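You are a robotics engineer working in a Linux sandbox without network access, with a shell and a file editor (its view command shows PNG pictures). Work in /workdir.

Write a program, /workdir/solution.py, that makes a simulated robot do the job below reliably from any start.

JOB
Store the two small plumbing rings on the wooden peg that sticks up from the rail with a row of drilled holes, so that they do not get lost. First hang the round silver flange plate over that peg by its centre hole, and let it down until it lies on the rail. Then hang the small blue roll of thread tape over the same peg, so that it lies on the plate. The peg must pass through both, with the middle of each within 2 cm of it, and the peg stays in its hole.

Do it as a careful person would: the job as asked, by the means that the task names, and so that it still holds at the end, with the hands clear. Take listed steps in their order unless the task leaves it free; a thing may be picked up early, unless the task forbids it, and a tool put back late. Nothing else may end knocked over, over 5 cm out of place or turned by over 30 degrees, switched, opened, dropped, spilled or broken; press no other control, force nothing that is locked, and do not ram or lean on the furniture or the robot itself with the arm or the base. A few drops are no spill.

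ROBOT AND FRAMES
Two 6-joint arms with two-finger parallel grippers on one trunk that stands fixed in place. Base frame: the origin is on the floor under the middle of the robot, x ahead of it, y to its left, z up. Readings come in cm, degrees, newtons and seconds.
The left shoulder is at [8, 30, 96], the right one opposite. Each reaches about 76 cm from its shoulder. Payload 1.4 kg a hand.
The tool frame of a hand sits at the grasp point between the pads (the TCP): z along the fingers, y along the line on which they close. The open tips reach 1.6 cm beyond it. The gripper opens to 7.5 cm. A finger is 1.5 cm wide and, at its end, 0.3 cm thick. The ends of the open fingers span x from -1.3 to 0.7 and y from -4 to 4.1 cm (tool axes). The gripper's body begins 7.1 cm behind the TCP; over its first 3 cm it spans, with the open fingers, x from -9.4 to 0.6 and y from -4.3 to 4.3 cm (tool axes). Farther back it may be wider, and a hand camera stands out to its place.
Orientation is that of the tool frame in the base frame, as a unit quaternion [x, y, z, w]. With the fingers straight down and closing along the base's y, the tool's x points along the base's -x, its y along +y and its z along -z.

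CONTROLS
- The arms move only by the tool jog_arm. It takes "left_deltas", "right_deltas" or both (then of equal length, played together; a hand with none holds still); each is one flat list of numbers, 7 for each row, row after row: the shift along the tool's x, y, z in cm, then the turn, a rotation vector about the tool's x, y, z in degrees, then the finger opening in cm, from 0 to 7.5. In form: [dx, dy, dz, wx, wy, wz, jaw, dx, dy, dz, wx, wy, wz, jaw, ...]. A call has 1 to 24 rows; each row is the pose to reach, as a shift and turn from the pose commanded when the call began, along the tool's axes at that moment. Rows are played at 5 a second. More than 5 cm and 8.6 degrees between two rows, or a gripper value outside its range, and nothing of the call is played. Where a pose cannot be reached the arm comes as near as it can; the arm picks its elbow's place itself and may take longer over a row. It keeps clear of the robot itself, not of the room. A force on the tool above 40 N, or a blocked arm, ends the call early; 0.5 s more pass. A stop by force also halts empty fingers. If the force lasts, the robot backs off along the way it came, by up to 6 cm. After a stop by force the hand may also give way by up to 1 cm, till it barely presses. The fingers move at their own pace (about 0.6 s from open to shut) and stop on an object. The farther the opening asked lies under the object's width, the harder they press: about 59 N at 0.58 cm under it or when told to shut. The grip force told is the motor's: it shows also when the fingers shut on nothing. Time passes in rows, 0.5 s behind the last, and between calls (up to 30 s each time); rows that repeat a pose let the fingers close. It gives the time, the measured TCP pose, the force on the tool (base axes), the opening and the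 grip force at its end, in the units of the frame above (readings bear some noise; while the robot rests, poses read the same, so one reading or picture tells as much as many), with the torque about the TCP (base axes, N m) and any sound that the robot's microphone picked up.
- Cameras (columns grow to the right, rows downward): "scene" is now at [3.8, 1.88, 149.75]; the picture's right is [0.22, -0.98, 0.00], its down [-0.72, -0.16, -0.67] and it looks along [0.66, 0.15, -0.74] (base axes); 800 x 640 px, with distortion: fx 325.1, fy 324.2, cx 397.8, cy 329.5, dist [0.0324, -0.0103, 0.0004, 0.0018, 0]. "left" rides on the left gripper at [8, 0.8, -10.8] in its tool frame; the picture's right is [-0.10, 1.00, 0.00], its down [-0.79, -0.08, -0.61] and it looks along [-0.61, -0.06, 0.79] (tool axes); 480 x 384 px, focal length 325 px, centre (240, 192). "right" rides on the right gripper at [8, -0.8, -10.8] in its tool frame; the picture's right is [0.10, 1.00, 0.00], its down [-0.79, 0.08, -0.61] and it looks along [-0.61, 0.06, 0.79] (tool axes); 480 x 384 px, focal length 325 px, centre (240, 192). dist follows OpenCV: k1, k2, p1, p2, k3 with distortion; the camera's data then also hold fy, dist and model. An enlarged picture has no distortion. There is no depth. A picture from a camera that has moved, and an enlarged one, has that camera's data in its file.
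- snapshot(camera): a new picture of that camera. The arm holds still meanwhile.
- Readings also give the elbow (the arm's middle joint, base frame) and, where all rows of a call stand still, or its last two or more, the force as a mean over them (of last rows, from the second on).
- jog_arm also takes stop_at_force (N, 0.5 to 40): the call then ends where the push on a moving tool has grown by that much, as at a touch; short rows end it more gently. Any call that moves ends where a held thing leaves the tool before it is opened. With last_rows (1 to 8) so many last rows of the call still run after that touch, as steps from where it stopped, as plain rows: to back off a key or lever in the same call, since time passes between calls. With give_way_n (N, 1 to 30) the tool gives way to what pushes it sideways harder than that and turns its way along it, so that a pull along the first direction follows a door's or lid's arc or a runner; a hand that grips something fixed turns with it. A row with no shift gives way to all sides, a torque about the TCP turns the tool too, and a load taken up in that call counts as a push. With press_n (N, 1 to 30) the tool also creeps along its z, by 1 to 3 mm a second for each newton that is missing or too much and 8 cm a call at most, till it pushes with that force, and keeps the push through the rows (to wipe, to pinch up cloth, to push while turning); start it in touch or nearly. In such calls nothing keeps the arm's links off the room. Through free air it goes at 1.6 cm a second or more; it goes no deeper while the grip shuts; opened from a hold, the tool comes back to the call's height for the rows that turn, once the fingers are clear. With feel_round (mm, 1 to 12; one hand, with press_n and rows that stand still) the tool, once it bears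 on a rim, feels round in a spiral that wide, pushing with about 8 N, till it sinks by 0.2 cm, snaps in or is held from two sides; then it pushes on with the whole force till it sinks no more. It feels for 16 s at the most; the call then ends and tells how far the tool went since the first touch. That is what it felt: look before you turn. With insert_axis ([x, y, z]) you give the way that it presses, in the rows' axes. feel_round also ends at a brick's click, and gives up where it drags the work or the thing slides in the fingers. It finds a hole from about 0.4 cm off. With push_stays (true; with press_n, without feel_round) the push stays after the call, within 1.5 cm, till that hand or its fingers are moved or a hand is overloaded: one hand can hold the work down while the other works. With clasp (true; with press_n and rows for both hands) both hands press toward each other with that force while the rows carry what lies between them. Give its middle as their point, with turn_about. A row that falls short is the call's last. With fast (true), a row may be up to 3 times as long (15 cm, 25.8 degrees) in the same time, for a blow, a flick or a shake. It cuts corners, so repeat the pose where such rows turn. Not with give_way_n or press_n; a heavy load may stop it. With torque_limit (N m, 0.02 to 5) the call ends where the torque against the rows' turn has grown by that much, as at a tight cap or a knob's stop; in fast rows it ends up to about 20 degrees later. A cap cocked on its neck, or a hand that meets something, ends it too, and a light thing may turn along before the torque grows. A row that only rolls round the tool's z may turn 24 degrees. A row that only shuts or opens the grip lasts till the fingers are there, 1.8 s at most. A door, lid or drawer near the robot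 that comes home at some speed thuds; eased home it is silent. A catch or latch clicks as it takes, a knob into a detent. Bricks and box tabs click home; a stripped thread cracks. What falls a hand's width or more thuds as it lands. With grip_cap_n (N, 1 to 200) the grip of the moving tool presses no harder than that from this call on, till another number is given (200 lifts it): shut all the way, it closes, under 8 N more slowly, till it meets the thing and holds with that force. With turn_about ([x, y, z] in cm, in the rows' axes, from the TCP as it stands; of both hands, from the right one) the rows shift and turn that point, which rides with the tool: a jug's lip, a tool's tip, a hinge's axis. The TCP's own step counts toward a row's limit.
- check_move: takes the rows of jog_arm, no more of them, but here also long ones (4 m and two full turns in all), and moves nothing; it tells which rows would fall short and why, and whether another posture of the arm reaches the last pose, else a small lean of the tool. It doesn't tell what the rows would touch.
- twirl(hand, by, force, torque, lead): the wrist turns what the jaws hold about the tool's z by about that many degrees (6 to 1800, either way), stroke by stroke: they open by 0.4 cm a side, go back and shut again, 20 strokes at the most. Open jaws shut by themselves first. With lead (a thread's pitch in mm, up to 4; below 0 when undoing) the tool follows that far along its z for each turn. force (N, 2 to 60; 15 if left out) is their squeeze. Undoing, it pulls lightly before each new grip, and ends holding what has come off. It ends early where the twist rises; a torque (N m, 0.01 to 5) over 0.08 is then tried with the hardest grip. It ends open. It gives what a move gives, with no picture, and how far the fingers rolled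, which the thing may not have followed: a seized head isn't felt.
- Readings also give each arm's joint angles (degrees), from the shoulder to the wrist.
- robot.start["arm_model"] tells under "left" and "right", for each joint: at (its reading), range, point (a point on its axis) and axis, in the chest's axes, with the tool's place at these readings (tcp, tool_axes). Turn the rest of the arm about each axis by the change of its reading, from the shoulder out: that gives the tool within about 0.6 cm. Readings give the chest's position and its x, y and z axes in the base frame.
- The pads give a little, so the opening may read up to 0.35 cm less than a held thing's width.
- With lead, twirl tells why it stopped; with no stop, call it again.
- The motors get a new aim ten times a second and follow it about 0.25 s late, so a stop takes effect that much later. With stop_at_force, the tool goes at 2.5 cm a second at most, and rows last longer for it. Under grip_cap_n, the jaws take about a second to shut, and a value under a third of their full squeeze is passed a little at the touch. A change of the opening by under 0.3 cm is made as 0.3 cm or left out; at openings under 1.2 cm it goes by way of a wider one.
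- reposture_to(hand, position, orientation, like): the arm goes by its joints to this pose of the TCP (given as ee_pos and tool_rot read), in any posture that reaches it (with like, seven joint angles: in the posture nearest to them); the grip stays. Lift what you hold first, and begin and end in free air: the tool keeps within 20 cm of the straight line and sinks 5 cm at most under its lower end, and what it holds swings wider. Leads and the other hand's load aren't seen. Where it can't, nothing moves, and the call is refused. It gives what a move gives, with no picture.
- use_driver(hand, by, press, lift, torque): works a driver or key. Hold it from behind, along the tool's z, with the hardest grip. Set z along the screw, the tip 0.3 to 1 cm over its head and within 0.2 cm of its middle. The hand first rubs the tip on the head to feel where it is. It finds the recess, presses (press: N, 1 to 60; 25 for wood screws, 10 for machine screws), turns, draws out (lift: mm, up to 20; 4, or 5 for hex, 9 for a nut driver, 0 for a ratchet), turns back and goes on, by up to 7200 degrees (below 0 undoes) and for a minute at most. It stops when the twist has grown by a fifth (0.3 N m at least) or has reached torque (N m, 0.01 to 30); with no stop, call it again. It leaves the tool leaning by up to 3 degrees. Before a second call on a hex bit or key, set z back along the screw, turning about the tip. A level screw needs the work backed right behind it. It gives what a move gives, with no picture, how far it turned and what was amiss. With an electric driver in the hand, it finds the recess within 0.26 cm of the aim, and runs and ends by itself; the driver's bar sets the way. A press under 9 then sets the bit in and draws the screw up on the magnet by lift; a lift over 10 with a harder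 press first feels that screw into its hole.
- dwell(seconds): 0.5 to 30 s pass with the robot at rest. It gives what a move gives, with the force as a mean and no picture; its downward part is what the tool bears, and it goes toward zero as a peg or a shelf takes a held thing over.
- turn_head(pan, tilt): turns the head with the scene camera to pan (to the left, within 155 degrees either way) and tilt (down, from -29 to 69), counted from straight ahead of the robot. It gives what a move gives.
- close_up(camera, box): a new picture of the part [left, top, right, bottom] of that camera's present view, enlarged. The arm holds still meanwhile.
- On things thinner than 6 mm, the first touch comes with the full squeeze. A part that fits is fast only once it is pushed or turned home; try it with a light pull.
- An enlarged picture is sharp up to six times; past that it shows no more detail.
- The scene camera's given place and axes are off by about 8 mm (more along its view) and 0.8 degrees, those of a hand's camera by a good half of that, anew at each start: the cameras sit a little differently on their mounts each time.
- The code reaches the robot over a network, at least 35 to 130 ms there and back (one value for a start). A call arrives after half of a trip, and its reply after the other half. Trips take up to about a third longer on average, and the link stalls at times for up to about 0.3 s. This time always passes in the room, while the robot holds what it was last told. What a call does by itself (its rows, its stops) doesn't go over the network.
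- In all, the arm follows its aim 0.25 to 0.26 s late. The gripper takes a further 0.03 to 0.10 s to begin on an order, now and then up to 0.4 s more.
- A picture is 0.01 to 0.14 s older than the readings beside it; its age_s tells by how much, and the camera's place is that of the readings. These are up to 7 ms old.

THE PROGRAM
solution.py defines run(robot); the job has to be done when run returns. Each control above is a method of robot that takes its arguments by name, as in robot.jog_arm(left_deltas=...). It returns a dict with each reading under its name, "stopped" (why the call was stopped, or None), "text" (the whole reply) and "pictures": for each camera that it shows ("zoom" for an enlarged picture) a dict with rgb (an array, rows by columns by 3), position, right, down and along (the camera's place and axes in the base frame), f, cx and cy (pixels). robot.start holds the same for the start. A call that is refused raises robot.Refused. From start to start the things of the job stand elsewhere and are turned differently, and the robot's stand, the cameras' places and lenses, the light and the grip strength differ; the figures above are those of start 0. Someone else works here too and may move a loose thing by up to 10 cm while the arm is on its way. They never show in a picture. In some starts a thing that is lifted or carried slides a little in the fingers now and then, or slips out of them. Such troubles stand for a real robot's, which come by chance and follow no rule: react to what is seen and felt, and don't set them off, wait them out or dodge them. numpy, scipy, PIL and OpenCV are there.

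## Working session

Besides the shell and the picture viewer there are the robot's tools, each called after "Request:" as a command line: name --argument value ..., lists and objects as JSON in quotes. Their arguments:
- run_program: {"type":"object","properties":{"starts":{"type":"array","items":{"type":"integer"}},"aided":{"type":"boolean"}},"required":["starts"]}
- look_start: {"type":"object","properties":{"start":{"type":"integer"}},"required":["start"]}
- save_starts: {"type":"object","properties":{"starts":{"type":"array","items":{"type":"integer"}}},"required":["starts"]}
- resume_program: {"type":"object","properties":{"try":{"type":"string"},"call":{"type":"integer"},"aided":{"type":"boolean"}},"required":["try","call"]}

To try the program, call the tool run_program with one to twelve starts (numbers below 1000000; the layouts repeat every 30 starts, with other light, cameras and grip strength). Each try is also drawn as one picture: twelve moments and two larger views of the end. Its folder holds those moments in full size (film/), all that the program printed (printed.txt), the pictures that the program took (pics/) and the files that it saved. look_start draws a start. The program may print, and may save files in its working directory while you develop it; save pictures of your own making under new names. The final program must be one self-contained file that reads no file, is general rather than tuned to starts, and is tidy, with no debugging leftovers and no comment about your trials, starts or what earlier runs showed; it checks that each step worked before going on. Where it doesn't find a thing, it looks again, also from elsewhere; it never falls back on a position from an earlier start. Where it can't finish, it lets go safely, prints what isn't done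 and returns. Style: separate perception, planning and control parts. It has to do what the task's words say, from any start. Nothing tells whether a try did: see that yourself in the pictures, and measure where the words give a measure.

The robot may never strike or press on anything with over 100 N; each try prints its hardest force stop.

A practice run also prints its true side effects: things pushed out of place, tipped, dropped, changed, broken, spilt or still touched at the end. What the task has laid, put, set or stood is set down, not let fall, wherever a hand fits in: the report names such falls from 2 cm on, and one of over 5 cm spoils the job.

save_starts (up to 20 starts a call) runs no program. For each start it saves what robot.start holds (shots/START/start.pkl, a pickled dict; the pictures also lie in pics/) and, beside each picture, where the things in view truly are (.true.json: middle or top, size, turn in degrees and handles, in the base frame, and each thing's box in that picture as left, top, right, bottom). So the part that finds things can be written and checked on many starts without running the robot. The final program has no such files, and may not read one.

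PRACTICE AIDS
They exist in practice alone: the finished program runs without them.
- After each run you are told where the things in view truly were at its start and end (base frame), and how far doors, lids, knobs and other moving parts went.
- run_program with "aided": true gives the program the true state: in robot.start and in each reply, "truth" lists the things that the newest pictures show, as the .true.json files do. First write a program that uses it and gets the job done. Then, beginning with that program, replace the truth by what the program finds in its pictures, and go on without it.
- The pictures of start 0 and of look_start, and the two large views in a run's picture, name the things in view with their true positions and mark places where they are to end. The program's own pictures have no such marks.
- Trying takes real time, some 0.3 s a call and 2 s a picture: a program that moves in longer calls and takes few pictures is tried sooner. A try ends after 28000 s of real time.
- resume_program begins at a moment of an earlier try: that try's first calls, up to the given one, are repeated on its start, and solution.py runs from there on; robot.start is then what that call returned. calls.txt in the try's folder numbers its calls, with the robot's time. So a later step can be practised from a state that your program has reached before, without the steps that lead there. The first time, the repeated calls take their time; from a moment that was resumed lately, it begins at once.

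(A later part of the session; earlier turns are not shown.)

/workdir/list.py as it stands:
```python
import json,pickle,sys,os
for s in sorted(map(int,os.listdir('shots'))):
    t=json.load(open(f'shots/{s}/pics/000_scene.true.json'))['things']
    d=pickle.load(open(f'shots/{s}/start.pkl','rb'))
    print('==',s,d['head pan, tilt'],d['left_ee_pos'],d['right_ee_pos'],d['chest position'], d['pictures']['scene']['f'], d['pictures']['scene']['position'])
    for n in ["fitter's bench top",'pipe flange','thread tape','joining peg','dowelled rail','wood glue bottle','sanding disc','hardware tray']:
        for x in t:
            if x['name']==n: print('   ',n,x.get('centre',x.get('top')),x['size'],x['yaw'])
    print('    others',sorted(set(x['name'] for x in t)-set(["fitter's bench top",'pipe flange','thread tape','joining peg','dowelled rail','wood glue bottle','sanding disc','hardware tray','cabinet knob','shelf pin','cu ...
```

View /workdir/pics/m.png

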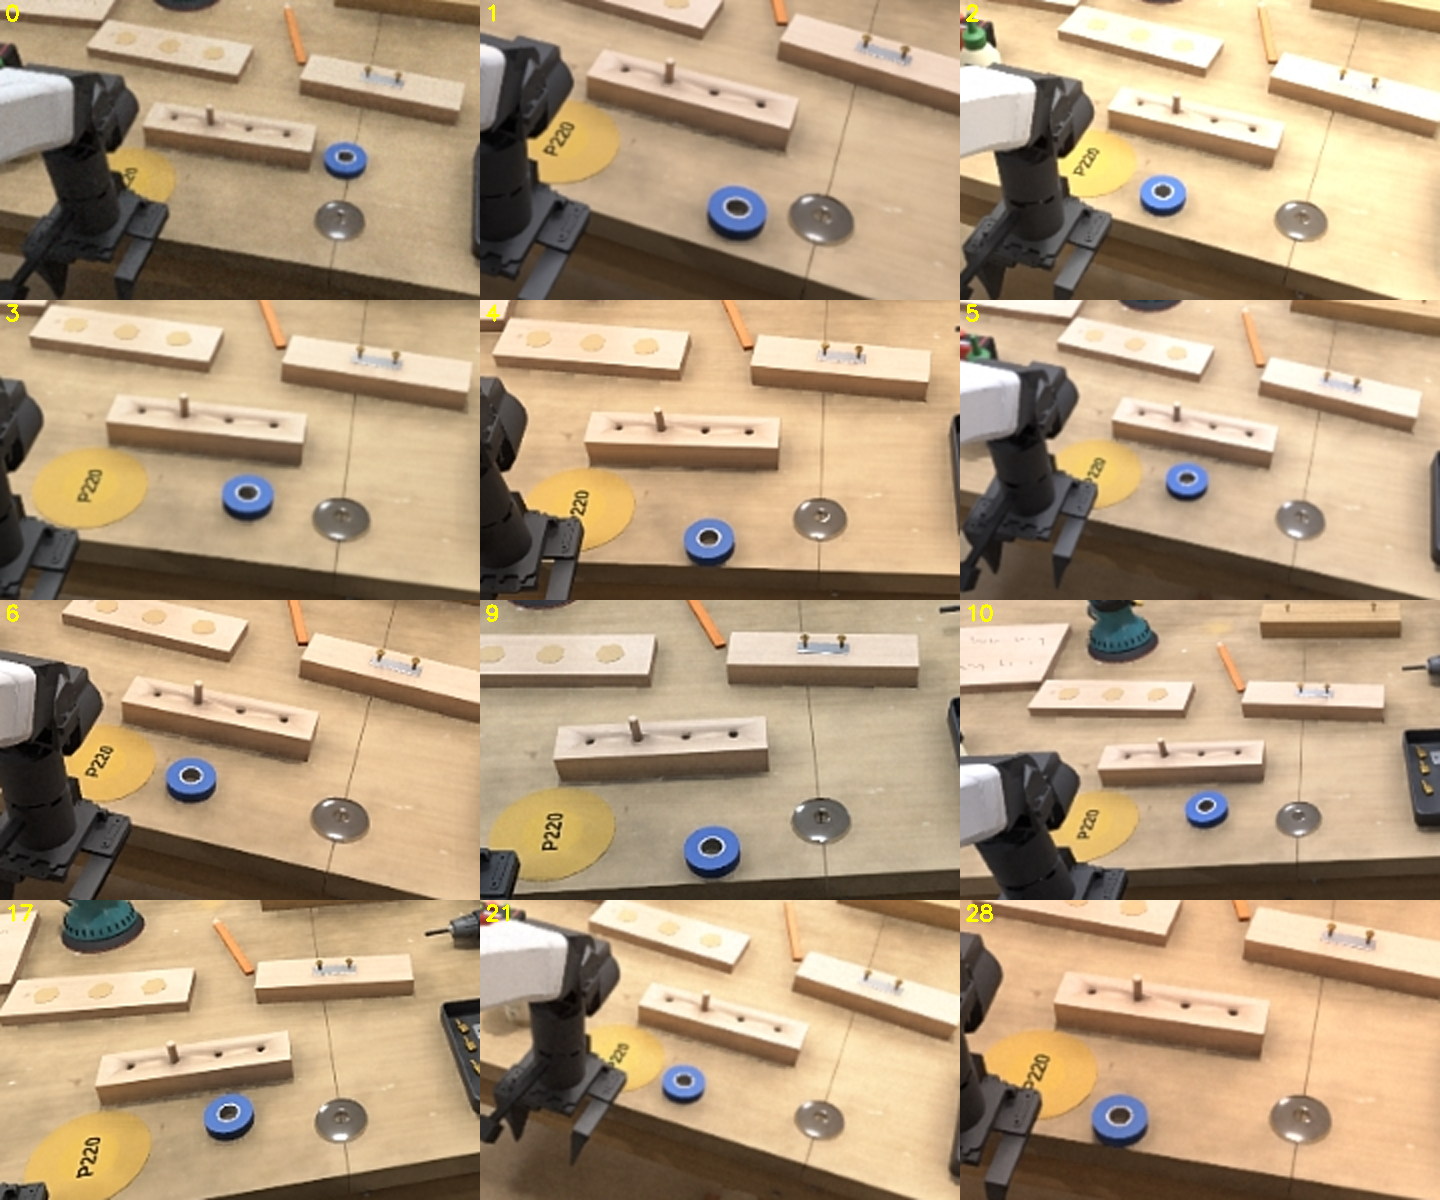

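```bash
cd /workdir; cat > solution.py <<'E'
import numpy as np, os, sys
from scipy.spatial.transform import Rotation as Rot
def px(p,X):
    d=np.array(X)-p['position']
    z=d@p['along']
    return p['cx']+p['f']*(d@p['right'])/z, p['cy']+p['f']*(d@p['down'])/z
def run(robot):
    print(os.getcwd(), os.listdir('.'), os.path.exists('/workdir/list.py'))
    s=robot.start
    print(s.keys())
    print(s.get('truth'))
    T={t['name']:t for t in s['truth']} if isinstance(s['truth'],list) else {t['name']:t for t in s['truth']['things']}
    p=s['pictures']['scene']
    for n in ['pipe flange','thread tape','joining peg']:
        u,v=px(p,T[n]['centre'])
        r=robot.close_up(camera='scene',box=[u-50,v-40,u+50,v+40])
        print(r['text']); print({k:(v.shape if k=='rgb' else v) for k,v in r['pictures']['zoom'].items()}, r['pictures'].keys())
    r=robot.close_up(camera='scene',box=[230,250,390,410])
    print(r['text']); print({k:(v.shape if k=='rgb' else v) for k,v in r['pictures']['zoom'].items()})
    r=robot.close_up(camera='scene',box=[540,310,720,470])
    r=robot.jog_arm(left_deltas=[0,0,-4,0,0,0,7.5, 0,0,-8,0,0,0,7.5, 0,0,-12,0,0,0,7.5])
    print(r['text']); print(r.keys(), r['pictures'].keys())
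    r=robot.check_move(left_deltas=[-25,-10,0,0,0,0,7.5])
    print(r['text']); print(r.keys())
    r=robot.close_up(camera='left',box=[120,100,360,292])
    print(r['text']); print({k:(v.shape if k=='rgb' else v) for k,v in r['pictures']['zoom'].items()})
    r=robot.snapshot(camera='right')
    print(r['text'])
    r=robot.dwell(seconds=0.5)
    print(r['text'])
E
```

```text
(no output)
```

Request:
run_program --starts '[0]' --aided true

```text
start 0: the program ran to its end; ended at 3 s after 10 calls; force stops 0; side effects: none; picture: runs/003_start0/film.png
truly, at the start (base frame, cm): pipe flange middle [55.0, 5.0, 90.5], turned 0.0 degrees; fitter's bench top top [93.0, 5.0, 90.0], turned 90.0 degrees; thread tape middle [64.5, 5.8, 90.7], turned -92.0 degrees; sanding disc middle [55.5, 32.0, 90.1], turned 0.0 degrees; cabinet knob middle [57.3, -32.0, 91.7], turned 65.0 degrees; shelf pin middle [55.0, -20.0, 90.8], turned 178.0 degrees; hardware tray middle [61.0, -25.0, 91.5], turned 90.0 degrees; cabinet knob middle [61.8, -32.4, 91.7], turned 93.0 degrees; cup hinge middle [62.4, -25.4, 91.1], turned -171.0 degrees; wood glue bottle middle [58.0, 47.0, 98.4], turned 60.0 degrees; shelf pin middle [59.3, -12.4, 90.8], turned -163.0 degrees; cabinet knob middle [65.8, -32.3, 91.7], turned 95.0 degrees; joining peg middle [65.0, 23.5, 93.7], turned 0.0 degrees; cup hinge middle [62.5, -17.3, 91.1], turned -177.0 degrees; dowelled rail middle [65.0, 21.0, 91.7], turned 90.0 degrees; shelf pin middle [63.3, -12.5, 90.8], turned -171.0 degrees
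truly, at the end (base frame, cm): pipe flange middle [55.0, 5.0, 90.5], turned 0.0 degrees; fitter's bench top top [93.0, 5.0, 90.0], turned 90.0 degrees; thread tape middle [64.5, 5.8, 90.7], turned -92.0 degrees; cabinet knob middle [57.3, -32.0, 91.7], turned 65.0 degrees; shelf pin middle [55.0, -20.0, 90.8], turned 178.0 degrees; sanding disc middle [55.5, 32.0, 90.1], turned 0.0 degrees; hardware tray middle [61.0, -25.0, 91.5], turned 90.0 degrees; cabinet knob middle [61.8, -32.4, 91.7], turned 93.0 degrees; cup hinge middle [62.4, -25.4, 91.1], turned -171.0 degrees; wood glue bottle middle [58.0, 47.0, 98.4], turned 60.0 degrees; shelf pin middle [59.3, -12.4, 90.8], turned -163.0 degrees; cabinet knob middle [65.8, -32.3, 91.7], turned 95.0 degrees; cup hinge middle [62.5, -17.3, 91.1], turned -177.0 degrees; joining peg middle [65.0, 23.5, 93.7], turned 0.0 degrees; dowelled rail middle [65.0, 21.0, 91.7], turned 90.0 degrees; shelf pin middle [63.3, -12.5, 90.8], turned -171.0 degrees
-4.5, 0.6, -1.8]
left_ft_torque: [-0.01, -0.06, -0.06]
left_opening: 7.49
left_gripper_force: 0.0
left_joint angles: [0.1, 24.7, 0.0, 69.3, 85.9, 90.4, -0.2]
left_elbow: [18.99, 29.99, 120.01]
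right_ee_pos: [39.95, -29.94, 88.52]
right_tool_rot: [-0.001, 1.0, 0.004, 0.005]
right_wrist_force: [0.0, -0.2, 0.0]
right_ft_torque: [-0.02, -0.03, 0.04]
right_opening: 7.49
right_gripper_force: 0.2
right_joint angles: [-0.1, 26.7, 0.0, 93.2, 59.5, 89.6, -0.3]
right_elbow: [19.9, -30.0, 119.6]
left joints allow a turn about the tool's z of: [120.0, -120.0]
chest position: [-0.02, 0.0, 96.0]
chest axes: [[1.0, 0.0, 0.0], [0.0, 1.0, 0.0], [0.0, 0.0, 1.0]]
head pan, tilt: [12.6, 47.7]
dict_keys(['stopped', 'text', 'time', 'left_ee_pos', 'left_tool_rot', 'left_wrist_force', 'left_ft_torque', 'left_opening', 'left_gripper_force', 'left_joint angles', 'left_elbow', 'right_ee_pos', 'right_tool_rot', 'right_wrist_force', 'right_ft_torque', 'right_opening', 'right_gripper_force', 'right_joint angles', 'right_elbow', "left joints allow a turn about the tool's z of", 'chest position', 'chest axes', 'head pan, tilt', 'truth', 'pictures']) dict_keys([])
left hand would fall short: row 1 (row 1: joint 4 at its end (1 is at the shoulder); short by 25.3 cm and 0.0 degrees; no clear posture reaches the last pose from here)
dict_keys(['stopped', 'text', 'left hand would fall short', 'truth', 'pictures'])
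2.00 times; it has an f, cx and cy of its own
{'position': array([ 31.57,  30.89, 110.99]), 'right': array([0.1027, 0.9947, 0.006 ]), 'down': array([ 0.7861, -0.0848,  0.6123]), 'along': array([ 0.6096, -0.0582, -0.7906]), 'f': 649.9, 'cx': 240.0, 'cy': 184.0, 'age_s': 0.028, 'rgb': (384, 480, 3)}
taken
time: 3.2
left_ee_pos: [39.53, 30.1, 100.23]
left_tool_rot: [0.003, 1.0, 0.004, 0.001]
left_wrist_force: [-2.7, 1.2, -1.8]
left_mean force: [-2.72, 0.24, -1.86]
left_ft_torque: [0.01, 0.02, -0.01]
left_opening: 7.49
left_gripper_force: 0.1
left_joint angles: [0.1, 24.7, 0.0, 69.3, 85.9, 90.4, -0.2]
left_elbow: [18.99, 29.99, 120.01]
right_ee_pos: [39.95, -29.94, 88.52]
right_tool_rot: [-0.001, 1.0, 0.004, 0.005]
right_wrist_force: [0.9, 0.3, 0.7]
right_mean force: [-0.08, -0.22, -0.05]
right_ft_torque: [0.02, 0.02, 0.0]
right_opening: 7.49
right_gripper_force: 0.1
right_joint angles: [-0.1, 26.7, 0.0, 93.2, 59.5, 89.6, -0.3]
right_elbow: [19.9, -30.0, 119.6]
chest position: [-0.02, 0.0, 96.0]
chest axes: [[1.0, 0.0, 0.0], [0.0, 1.0, 0.0], [0.0, 0.0, 1.0]]
head pan, tilt: [12.6, 47.7]
```

```bash
cd /workdir; ls -R runs/003_start0; head -c 3000 runs/003_start0/printed.txt; cat runs/003_start0/calls.txt
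```

```text
runs/003_start0:
calls.txt
film
film.png
pics
printed.txt
solution.py

runs/003_start0/film:
00_0s.png
01_0s.png
02_0s.png
03_0s.png
04_0s.png
05_0s.png
06_3s.png
07_3s.png
08_3s.png
09_3s.png
10_3s.png
11_3s.png

runs/003_start0/pics:
000_left.json
000_left.png
000_right.json
000_right.png
000_scene.json
000_scene.png
001_zoom.json
001_zoom.png
002_zoom.json
002_zoom.png
003_zoom.json
003_zoom.png
004_zoom.json
004_zoom.png
005_zoom.json
005_zoom.png
008_zoom.json
008_zoom.png
009_right.json
009_right.png
/workdir/runs/003_start0 ['.link', 'solution.py', 'printed.txt', 'pics'] True
dict_keys(['stopped', 'text', 'time', 'left_ee_pos', 'left_tool_rot', 'left_wrist_force', 'left_ft_torque', 'left_opening', 'left_gripper_force', 'left_joint angles', 'left_elbow', 'right_ee_pos', 'right_tool_rot', 'right_wrist_force', 'right_ft_torque', 'right_opening', 'right_gripper_force', 'right_joint angles', 'right_elbow', 'chest position', 'chest axes', 'head pan, tilt', 'truth', 'pictures', 'arm_model'])
[{'name': 'pipe flange', 'centre': [55.0, 5.0, 90.5], 'size': [6.2, 6.2, 0.9], 'yaw': 0.0, 'tilt': 0, 'foot_top_z': [90.0, 90.9]}, {'name': "fitter's bench top", 'top': [93.0, 5.0, 90.0], 'size': [196.0, 86.0], 'yaw': 90.0}, {'name': 'thread tape', 'centre': [64.5, 5.8, 90.7], 'size': [5.4, 5.4, 1.5], 'yaw': -92.0, 'tilt': 0, 'foot_top_z': [90.0, 91.5]}, {'name': 'sanding disc', 'centre': [55.5, 32.0, 90.1], 'size': [12.5, 12.5, 0.2], 'yaw': 0.0, 'tilt': 0, 'foot_top_z': [90.0, 90.2]}, {'name': 'cabinet knob', 'centre': [57.3, -32.0, 91.7], 'size': [3.2, 3.2, 2.7], 'yaw': 65.0, 'tilt': 0, 'foot_top_z': [90.4, 93.1]}, {'name': 'shelf pin', 'centre': [55.0, -20.0, 90.8], 'size': [2.7, 1.2, 0.8], 'yaw': 178.0, 'tilt': 0, 'foot_top_z': [90.4, 91.2]}, {'name': 'hardware tray',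 'centre': [61.0, -25.0, 91.5], 'size': [30.0, 17.0, 3.0], 'yaw': 90.0, 'tilt': 0, 'foot_top_z': [90.0, 93.0]}, {'name': 'cabinet knob', 'centre': [61.8, -32.4, 91.7], 'size': [3.2, 3.2, 2.7], 'yaw': 93.0, 'tilt': 0, 'foot_top_z': [90.4, 93.1]}, {'name': 'cup hinge', 'centre': [62.4, -25.4, 91.1], 'size': [10.0, 6.2, 1.4], 'yaw': -171.0, 'tilt': 0, 'foot_top_z': [90.4, 91.8]}, {'name': 'wood glue bottle', 'centre': [58.0, 47.0, 98.4], 'size': [5.2, 5.2, 16.8], 'yaw': 60.0, 'tilt': 0, 'foot_top_z': [90.0, 106.8]}, {'name': 'shelf pin', 'centre': [59.3, -12.4, 90.8], 'size': [2.7, 1.2, 0.8], 'yaw': -163.0, 'tilt': 0, 'foot_top_z': [90.4, 91.2]}, {'name': 'cabinet knob', 'centre': [65.8, -32.3, 91.7], 'size': [3.2, 3.2, 2.7], 'yaw': 95.0, 'tilt': 0, 'foot_top_z': [90.4, 93.1]}, {'name': 'joining peg', 'centre': [65.0, 23.5, 93.7], 'size': [1.0, 1.0, 5.0], 'yaw': 0.0, 'tilt': 0, 'foot_top_z': [91.2, 96.2]}, {'name': 'cup hinge', 'centre': [62.5, -17.3, 91.1], 'size': [10.0, 6.2, 1.4], 'yaw': -177.0, 'tilt': 0, 'foot_top_z': [90.4, 91.8]}, {'name': 'dowelled rail', 'centre': [65.0, 21.0, 91.7], 'size': [22.0, 5.0, 3.4], 'yaw': 90.0, 'tilt': 0, 'foot_top_z': [90.0, 93.4]}, {'name': 'shelf pin', 'centre': [63.3, -12.5, 90.8], 'size': [2.7, 1.2, 0.8], 'yaw': -171.0, 'tilt': 0, 'foot_top_z': [90.4, 91.2]}]
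7.98 times; it has an f, cx and cy of its own
{'position': array([  3.8 ,   1.88, 149.75]), 'right': array([ 0.2179, -0.976 ,  0.    ]), 'down': array([-0.722 , -0.1612, -0.6728]), 'along': array([ 0.6566,  0.1466, -0.7398]), 'f': 2594.2, 'cx': 131.1, 'cy': 240.0, 'age_s': 0.043, 'rgb': (640, 800, 3)} dict_keys(['zoom'])
7.98 times; it has an f, cx and cy of its own
{'position': array([  3.8 ,   1.88,1 0.1 s close_up
2 0.2 s close_up
3 0.3 s close_up
4 0.5 s close_up
5 0.6 s close_up
6 1.8 s jog_arm
7 1.9 s check_move
8 2.0 s close_up
9 2.1 s snapshot
10 3.2 s dwell
```

View /workdir/runs/003_start0/pics/001_zoom.png

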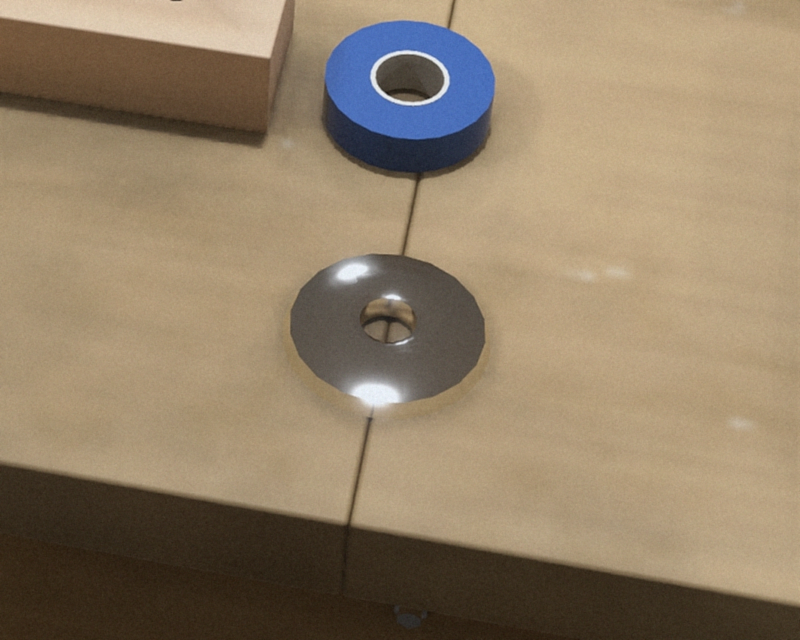

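View /workdir/runs/003_start0/pics/003_zoom.png

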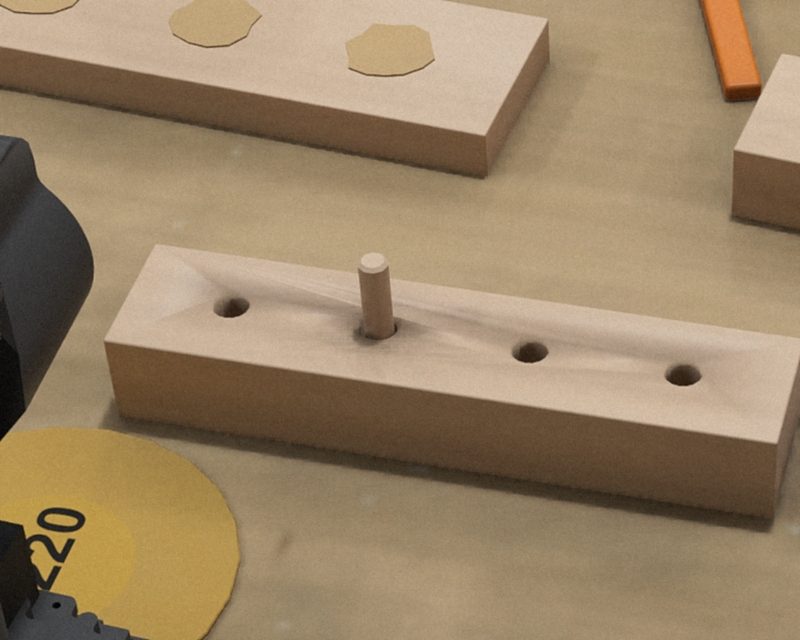

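View /workdir/runs/003_start0/pics/004_zoom.png

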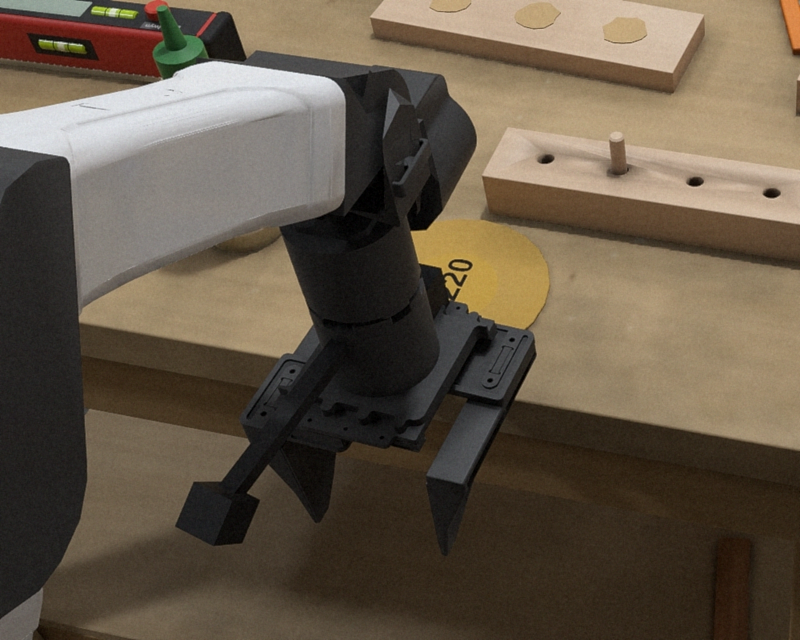

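View /workdir/runs/003_start0/film.png

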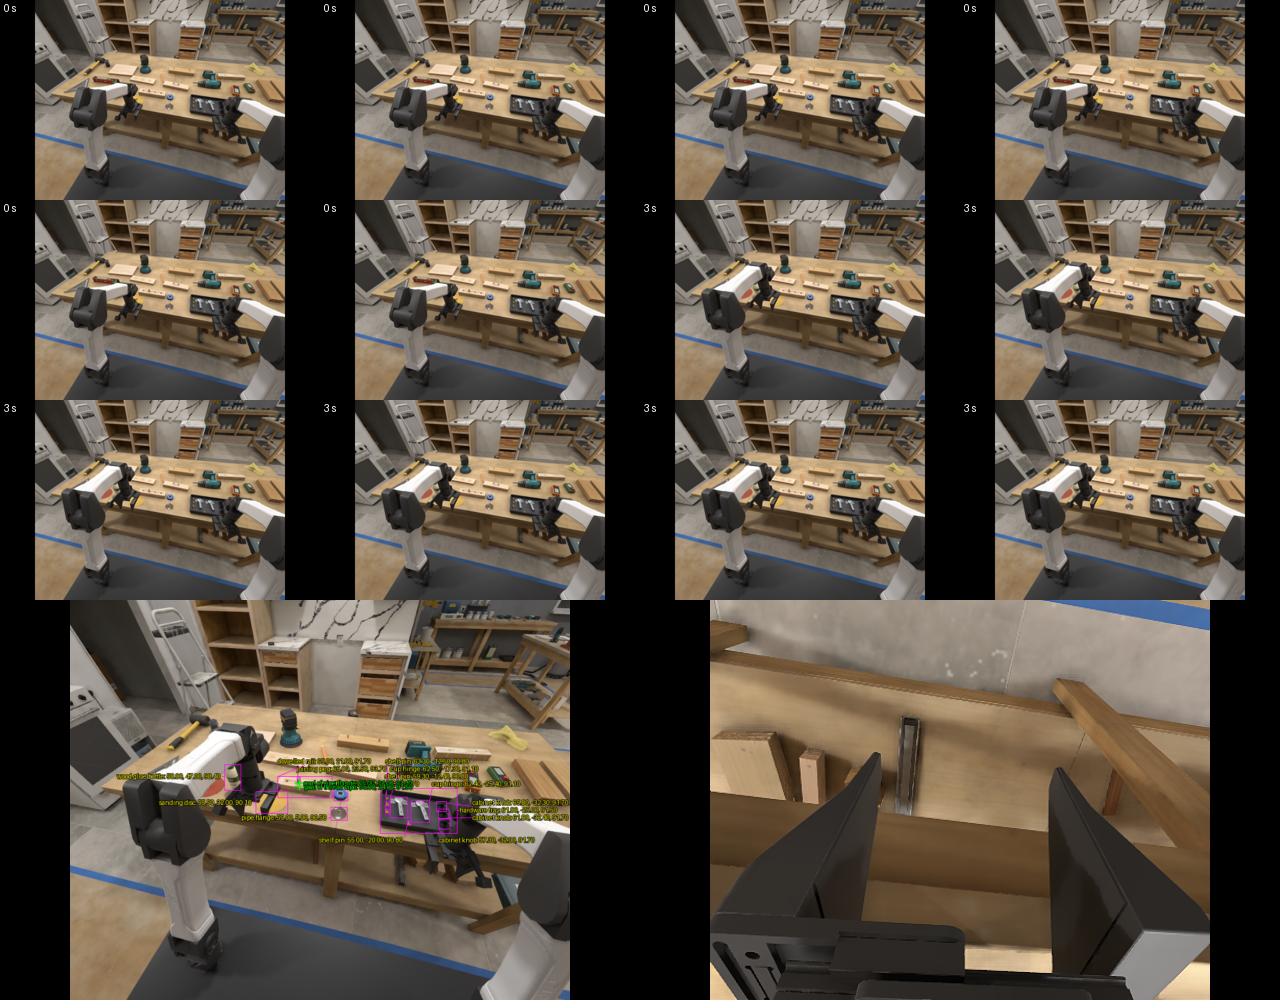

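```bash
cd /workdir; cat > lib.py <<'E'
import numpy as np, pickle
from scipy.spatial.transform import Rotation as Rot
from scipy.optimize import least_squares
BASE=np.array([6.,30.])
def tool_rot(az,tilt,roll=0):
    a,t=np.radians([az,tilt])
    z=np.array([np.sin(t)*np.cos(a),np.sin(t)*np.sin(a),-np.cos(t)])
    y=np.array([-np.sin(a),np.cos(a),0])
    return np.column_stack([np.cross(y,z),y,z])@Rot.from_euler('z',roll,degrees=True).as_matrix()
def azim(p): return np.degrees(np.arctan2(p[1]-BASE[1],p[0]-BASE[0]))
class Kin:
    def __init__(s,start,hand='left'):
        m=start['arm_model'][hand]; s.at=np.array(m['at']); s.pt=np.array(m['point'])+start['chest position']; s.ax=np.array(m['axis'])
        s.tcp=np.array(m['tcp'])+start['chest position']; s.R=np.array(m['tool_axes']).T; s.rng=np.array(m['range'])
    def fk(s,q):
        p=s.tcp.copy(); R=s.R.copy()
        for i in range(6,-1,-1):
            if i==2: continue
            r=Rot.from_rotvec(s.ax[i]/np.linalg.norm(s.ax[i])*np.radians(q[i]-s.at[i])).as_matrix()
            p=s.pt[i]+r@(p-s.pt[i]); R=r@R
        return p,R
    def ik(s,p,R,q0=None):
        idx=[0,1,3,4,5,6]
        def f(x):
            q=np.zeros(7); q[idx]=x; pp,RR=s.fk(q)
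            return np.r_[pp-p,Rot.from_matrix(RR@R.T).as_rotvec()*20]
        q0=s.at if q0 is None else q0
        lo=s.rng[idx,0].copy(); lo[2]=14
        r=least_squares(f,np.array(q0)[idx],bounds=(lo,s.rng[idx,1]))
        q=np.zeros(7); q[idx]=r.x
        return q,np.linalg.norm(r.fun)
def px(p,X):
    d=np.array(X)-p['position']; z=d@p['along']
    return np.array([p['cx']+p['f']*(d@p['right'])/z, p['cy']+p['f']*(d@p['down'])/z])
class Arm:
    def __init__(s,robot,hand='left'):
        s.robot=robot; s.hand=hand; s.r=robot.start; s.jaw=7.5; s.log=[]
        s.cp,s.cR=s.p.copy(),s.R.copy()
    @property
    def p(s): return np.array(s.r[s.hand+'_ee_pos'])
    @property
    def R(s): return Rot.from_quat(s.r[s.hand+'_tool_rot']).as_matrix()
    def cmd(s,p,R=None,jaw=None,step=3.,hold=0,**kw):
        R=s.cR if R is None else R
        jaw=s.jaw if jaw is None else jaw
        d=s.cR.T@(np.array(p)-s.cp); w=np.degrees(Rot.from_matrix(s.cR.T@R).as_rotvec())
        n=max(1,int(np.ceil(max(np.linalg.norm(d)/step,np.linalg.norm(w)/6))))
        rows=[np.r_[d*k/n,w*k/n,jaw] for k in range(1,n+1)]
        rows+=[rows[-1]]*hold
        s.r=s.robot.jog_arm(**{s.hand+'_deltas':[float(v) for v in np.concatenate(rows)]},**kw)
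        s.cp,s.cR,s.jaw=np.array(p,float),R,jaw
        s.show()
        return s.r
    def show(s):
        r=s.r;h=s.hand
        print('t',r['time'],'cmd',s.cp.round(2),'err',(s.p-s.cp).round(2),'rot',np.degrees(Rot.from_matrix(s.cR.T@s.R).as_rotvec()).round(1),'F',r[h+'_wrist_force'],'T',r[h+'_ft_torque'],'jaw',r[h+'_opening'],r[h+'_gripper_force'],'q',r[h+'_joint angles'],r['stopped'] or '')
    def go(s,p,R=None,**kw):
        R=s.R if R is None else R
        return s.cmd(s.cp+np.array(p)-s.p,R@s.R.T@s.cR,**kw)
def truth(r,n):
    for t in r['truth']:
        if t['name']==n: return t
E
cat > t1.py <<'E'
from lib import *
d=pickle.load(open('shots/0/start.pkl','rb'))
K=Kin(d)
for p in [(55,5,91),(55,-5,91),(60,-5,91),(64.5,5.8,91),(65,23.5,97.5),(65,13.5,97.5),(70,23.5,97.5),(70,13.5,97.5),(70,13.5,94.2)]:
    out=[]
    for t in range(20,70,5):
        R=tool_rot(azim(p),t); q,e=K.ik(np.array(p)-1.0*R[:,2],R)
        out.append(f'{t}:{q[3]:.0f}' if e<.05 else f'{t}:--')
    print(p,' '.join(out),q.round())
E
python3 t1.py
```

```text
(55, 5, 91) 20:-- 25:39 30:56 35:68 40:78 45:87 50:94 55:101 60:107 65:113 [ 27.  26.   0. 113. -23.  90.  -0.]
(55, -5, 91) 20:-- 25:-- 30:-- 35:34 40:53 45:66 50:76 55:84 60:91 65:97 [ 36.  35.   0.  97. -17.  90.  -0.]
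(60, -5, 91) 20:-- 25:-- 30:-- 35:-- 40:-- 45:40 50:56 55:67 60:75 65:82 [ 33.  44.   0.  82. -11.  90.  -0.]
(64.5, 5.8, 91) 20:-- 25:-- 30:-- 35:-- 40:22 45:48 50:61 55:71 60:80 65:86 [ 22.  41.   0.  86. -13.  90.  -0.]
(65, 23.5, 97.5) 20:-- 25:-- 30:-- 35:-- 40:38 45:55 50:67 55:77 60:85 65:92 [ 6. 28.  0. 92. -5. 90. -0.]
(65, 13.5, 97.5) 20:-- 25:-- 30:-- 35:-- 40:-- 45:43 50:58 55:69 60:78 65:86 [16. 32.  0. 86. -3. 90. -0.]
(70, 23.5, 97.5) 20:-- 25:-- 30:-- 35:-- 40:-- 45:-- 50:37 55:54 60:66 65:75 [ 6. 39.  0. 75.  1. 90. -0.]
(70, 13.5, 97.5) 20:-- 25:-- 30:-- 35:-- 40:-- 45:-- 50:-- 55:42 60:57 65:67 [14. 44.  0. 67.  4. 90. -0.]
(70, 13.5, 94.2) 20:-- 25:-- 30:-- 35:-- 40:-- 45:-- 50:33 55:51 60:63 65:72 [14. 45.  0. 72. -2. 90. -0.]
```

```bash
cd /workdir; cat > solution.py <<'E'
import sys; sys.path.insert(0,'/workdir')
from lib import *
def run(robot):
    s=robot.start; A=Arm(robot)
    F=np.array(truth(s,'pipe flange')['centre']); P=np.array(truth(s,'joining peg')['centre'])
    sc=s['pictures']['scene']
    def zoom(X,w=60):
        u,v=px(sc,X); return robot.close_up(camera='scene',box=[u-w,v-w*.8,u+w,v+w*.8])
    A.cmd(A.p+[0,0,10])
    R=tool_rot(azim(F),50)
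    rad=np.array([np.cos(np.radians(azim(F))),np.sin(np.radians(azim(F))),0])
    A.cmd(F-8*rad+[0,0,12],R)
    robot.snapshot(camera='left'); robot.snapshot(camera='scene')
    A.cmd(F-1*R[:,2]+[0,0,5],R)
    robot.snapshot(camera='left'); zoom(F)
    A.cmd(F-1*R[:,2]+[0,0,2],R)
    robot.snapshot(camera='left'); zoom(F)
    for k in range(8):
        A.cmd(A.cp+[0,0,-0.3])
    robot.snapshot(camera='left'); zoom(F)
    robot.close_up(camera='left',box=[120,100,360,292])
    A.cmd(A.cp,jaw=0,hold=3)
    robot.snapshot(camera='left'); zoom(F)
    A.cmd(A.cp+[0,0,8])
    robot.snapshot(camera='left'); zoom(F+[0,0,8])
    R=tool_rot(azim(P),50)
    A.cmd(P-1*R[:,2]+[0,0,5],R)
    robot.snapshot(camera='left'); r=zoom(P+[0,0,3]); robot.snapshot(camera='scene')
    print(truth(r,'pipe flange'))
E
```

```text
(no output)
```

Request:
run_program --starts '[0]' --aided true

```text
start 0: the program ran to its end; ended at 20 s after 31 calls; force stops 0; side effects: none; picture: runs/004_start0/film.png
truly, at the start (base frame, cm): pipe flange middle [55.0, 5.0, 90.5], turned 0.0 degrees; fitter's bench top top [93.0, 5.0, 90.0], turned 90.0 degrees; thread tape middle [64.5, 5.8, 90.7], turned -92.0 degrees; sanding disc middle [55.5, 32.0, 90.1], turned 0.0 degrees; cabinet knob middle [57.3, -32.0, 91.7], turned 65.0 degrees; shelf pin middle [55.0, -20.0, 90.8], turned 178.0 degrees; hardware tray middle [61.0, -25.0, 91.5], turned 90.0 degrees; cabinet knob middle [61.8, -32.4, 91.7], turned 93.0 degrees; cup hinge middle [62.4, -25.4, 91.1], turned -171.0 degrees; wood glue bottle middle [58.0, 47.0, 98.4], turned 60.0 degrees; shelf pin middle [59.3, -12.4, 90.8], turned -163.0 degrees; cabinet knob middle [65.8, -32.3, 91.7], turned 95.0 degrees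; joining peg middle [65.0, 23.5, 93.7], turned 0.0 degrees; cup hinge middle [62.5, -17.3, 91.1], turned -177.0 degrees; dowelled rail middle [65.0, 21.0, 91.7], turned 90.0 degrees; shelf pin middle [63.3, -12.5, 90.8], turned -171.0 degrees
truly, at the end (base frame, cm): pipe flange middle [56.5, 6.1, 90.5], turned 2.0 degrees; fitter's bench top top [93.0, 5.0, 90.0], turned 90.0 degrees; thread tape middle [64.5, 5.8, 90.7], turned -92.0 degrees; joining peg middle [65.0, 23.5, 93.7], turned 0.0 degrees; dowelled rail middle [65.0, 21.0, 91.7], turned 90.0 degrees; sanding disc middle [55.5, 32.0, 90.1], turned 0.0 degrees; cabinet knob middle [57.3, -32.0, 91.7], turned 65.0 degrees; shelf pin middle [55.0, -20.0, 90.8], turned 178.0 degrees; hardware tray middle [61.0, -25.0, 91.5], turned 90.0 degrees; cabinet knob middle [61.8, -32.4, 91.7], turned 93.0 degrees; filled rail middle [82.0, 35.0, 90.9], turned 86.0 degrees; cup hinge middle [62.4, -25.4, 91.1], turned -171.0 degrees; wood glue bottle middle [58.0, 47.0, 98.4], turned 60.0 degrees; hinge stile screw middle [79.2, 5.1, 94.5], slid to 0.0 (shut 0.0, open 1.4); shelf pin middle [59.3, -12.4, 90.8], turned -163.0 degrees; cabinet knob middle [65.8, -32.3, 91.7], turned 95.0 degrees
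truly, parts that move: hinge stile screw slides from 0 (shut) to 14 (open) mm: 0 at the start, 0 to 0 on the way, 0 at the end
8  0.13 -0.15] rot [ 0.1  1.  -0.3] F [0.4, -0.5, -0.6] T [-0.03, 0.1, 0.0] jaw 7.49 0.1 q [26.8, 9.5, 0.0, 95.7, 25.7, 89.7, 0.2] 
t 5.7 cmd [54.32  5.35 96.14] err [-0.55  0.29  0.04] rot [ 0.2  0.2 -0.3] F [-6.0, 3.1, -0.7] T [0.02, 0.07, -0.07] jaw 7.49 0.0 q [26.9, 25.5, 0.0, 89.2, 15.5, 89.8, 0.2] 
t 6.9 cmd [54.32  5.35 93.14] err [0.03 0.02 0.9 ] rot [ 0.1 -0.7 -0.3] F [1.1, -0.1, 2.7] T [0.02, 0.04, -0.01] jaw 7.49 0.1 q [26.9, 27.4, 0.0, 92.1, 9.7, 89.8, 0.2] 
t 8.0 cmd [54.32  5.35 92.84] err [-0.04  0.06  0.73] rot [ 0.1 -0.7 -0.3] F [-0.8, 0.2, 1.6] T [-0.01, 0.12, -0.02] jaw 7.49 0.0 q [26.9, 27.6, 0.0, 92.8, 9.0, 89.8, 0.2] 
t 8.8 cmd [54.32  5.35 92.54] err [0.   0.09 0.81] rot [ 0.1 -0.7 -0.3] F [-0.3, 0.3, 2.2] T [0.0, 0.06, 0.01] jaw 7.49 0.1 q [26.9, 27.7, 0.0, 93.2, 8.4, 89.8, 0.2] 
t 9.6 cmd [54.32  5.35 92.24] err [0.05 0.05 0.8 ] rot [ 0.1 -0.7 -0.3] F [-0.1, -0.3, 2.0] T [0.0, 0.11, 0.0] jaw 7.49 0.0 q [26.9, 28.0, 0.0, 93.4, 7.8, 89.8, 0.2] 
t 10.4 cmd [54.32  5.35 91.94] err [-0.01  0.02  0.71] rot [ 0.1 -0.7 -0.2] F [0.4, 0.4, 0.6] T [0.04, 0.08, -0.01] jaw 7.49 0.1 q [27.0, 28.3, 0.0, 93.9, 7.1, 89.8, 0.2] 
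t 11.2 cmd [54.32  5.35 91.64] err [ 0.05 -0.03  0.7 ] rot [ 0.2 -0.6 -0.2] F [-0.2, 0.3, 2.3] T [0.01, 0.05, -0.02] jaw 7.49 0.1 q [27.0, 28.6, 0.0, 94.1, 6.6, 89.8, 0.2] 
t 12.0 cmd [54.32  5.35 91.34] err [ 0.12 -0.04  0.86] rot [ 0.1 -0.8 -0.2] F [0.3, -0.4, 2.8] T [-0.02, 0.09, -0.04] jaw 7.49 0.1 q [26.9, 28.8, 0.0, 94.4, 6.0, 89.8, 0.2] 
t 12.8 cmd [54.32  5.35 91.04] err [ 0.18 -0.07  0.97] rot [ 0.2 -1.  -0.2] F [-2.2, 1.4, 3.8] T [0.01, 0.14, 0.0] jaw 7.49 0.1 q [26.9, 29.0, 0.0, 94.5, 5.5, 89.8, 0.2] 
t 13.6 cmd [54.32  5.35 90.74] err [ 0.22 -0.15  1.27] rot [ 0.1 -1.3 -0.3] F [2.5, -1.1, 4.8] T [-0.03, 0.15, -0.11] jaw 7.49 0.1 q [27.0, 29.0, 0.0, 94.8, 4.9, 89.9, 0.3] 
t 15.8 cmd [54.32  5.35 90.74] err [ 0.89 -0.25  1.98] rot [-0.2 -3.5 -0.3] F [-2.1, 1.8, 2.1] T [-0.02, -0.03, 0.05] jaw 0.0 45.4 q [26.8, 28.9, 0.0, 94.7, 2.9, 90.0, 0.1] 
t 17.2 cmd [54.32  5.35 98.74] err [ 0.1   0.25 -0.77] rot [-0.2  0.8 -0.3] F [-2.2, 0.9, -3.5] T [-0.05, -0.11, 0.02] jaw 0.0 45.4 q [26.7, 26.6, 0.0, 83.0, 21.1, 89.9, 0.1] 
t 19.5 cmd [64.24 23.58 99.34] err [-0.13  0.28  0.33] rot [ 0.1 -0.5  0. ] F [-10.7, 0.7, -4.8] T [-0.02, -0.1, 0.0] jaw 0.0 45.1 q [6.0, 35.9, 0.0, 65.7, 27.9, 89.7, -0.3] 
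{'name': 'pipe flange', 'centre': [56.5, 6.1, 90.5], 'size': [6.2, 6.2, 0.9], 'yaw': 2.0, 'tilt': 0, 'foot_top_z': [90.0, 90.9]}
```

```bash
cd /workdir; cat > sheet.py <<'E'
import sys,cv2,glob,numpy as np,os
d=sys.argv[1]; cols=int(sys.argv[2]); W=int(sys.argv[3]); sel=sys.argv[4:]
fs=sorted(glob.glob(f'runs/{d}*/pics/*.png'))
if sel: fs=[f for f in fs if any(s in os.path.basename(f) for s in sel)]
ims=[]
for f in fs:
    im=cv2.imread(f)
    if im.shape[1]==480: im=im[::-1,::-1].copy()
    im=cv2.resize(im,(W,W*4//5),interpolation=cv2.INTER_AREA)
    cv2.putText(im,os.path.basename(f)[:-4],(5,20),0,0.6,(0,255,255),2); ims.append(im)
while len(ims)%cols: ims.append(ims[0]*0)
cv2.imwrite('pics/m.png',np.vstack([np.hstack(ims[i:i+cols]) for i in range(0,len(ims),cols)]))
print([os.path.basename(f) for f in fs])
E
python3 sheet.py 004 4 480 003 004 006 007 009 010 019 020 021 023 024 026 027 029 030 031
```

```text
['003_left.png', '004_scene.png', '006_left.png', '007_zoom.png', '009_left.png', '010_zoom.png', '020_left.png', '021_zoom.png', '026_zoom.png', '029_zoom.png', '031_left.png']
```

View /workdir/pics/m.png

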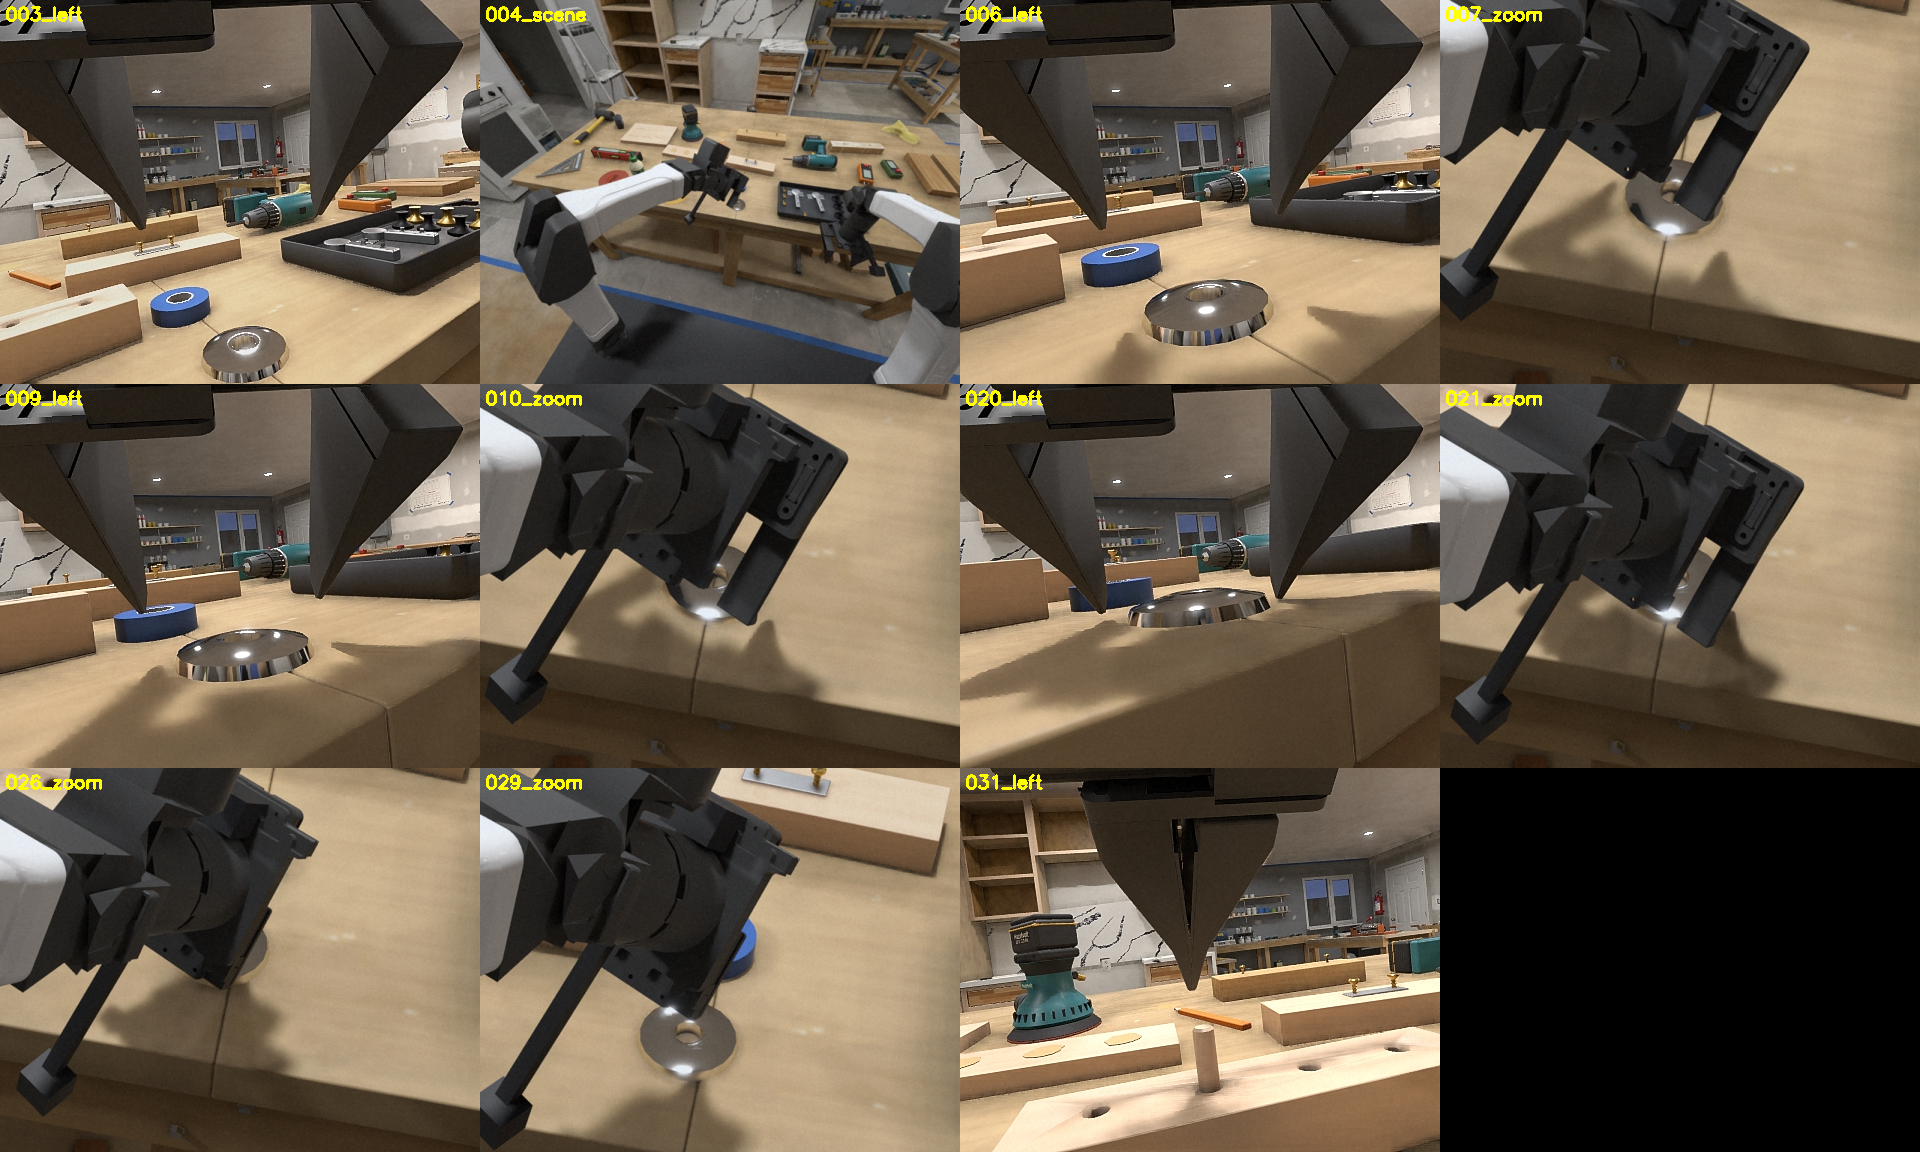

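```bash
cd /workdir; ls runs/004_start0/pics/*.png; python3 sheet.py 004 2 960 022 025 028 032; cat runs/004_start0/pics/020_left.json runs/004_start0/pics/022_zoom.json
```

```text
runs/004_start0/pics/000_left.png
runs/004_start0/pics/000_right.png
runs/004_start0/pics/000_scene.png
runs/004_start0/pics/003_left.png
runs/004_start0/pics/004_scene.png
runs/004_start0/pics/006_left.png
runs/004_start0/pics/007_zoom.png
runs/004_start0/pics/009_left.png
runs/004_start0/pics/010_zoom.png
runs/004_start0/pics/020_left.png
runs/004_start0/pics/021_zoom.png
runs/004_start0/pics/022_zoom.png
runs/004_start0/pics/025_left.png
runs/004_start0/pics/026_zoom.png
runs/004_start0/pics/028_left.png
runs/004_start0/pics/029_zoom.png
runs/004_start0/pics/031_left.png
runs/004_start0/pics/032_zoom.png
runs/004_start0/pics/033_scene.png
['022_zoom.png', '025_left.png', '028_left.png', '032_zoom.png']
{"position": [42.98, 12.0, 92.5], "right": [0.5057, 0.86, 0.069], "down": [-0.0193, -0.0687, 0.9974], "along": [0.8625, -0.5056, -0.0182], "f": 325.0, "cx": 240.0, "cy": 192.0, "age_s": 0.051}{"position": [42.99, 12.01, 92.49], "right": [0.5057, 0.86, 0.0689], "down": [-0.0191, -0.0687, 0.9974], "along": [0.8625, -0.5057, -0.0184], "f": 649.9, "cx": 240.0, "cy": 184.0, "age_s": 0.024}
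```

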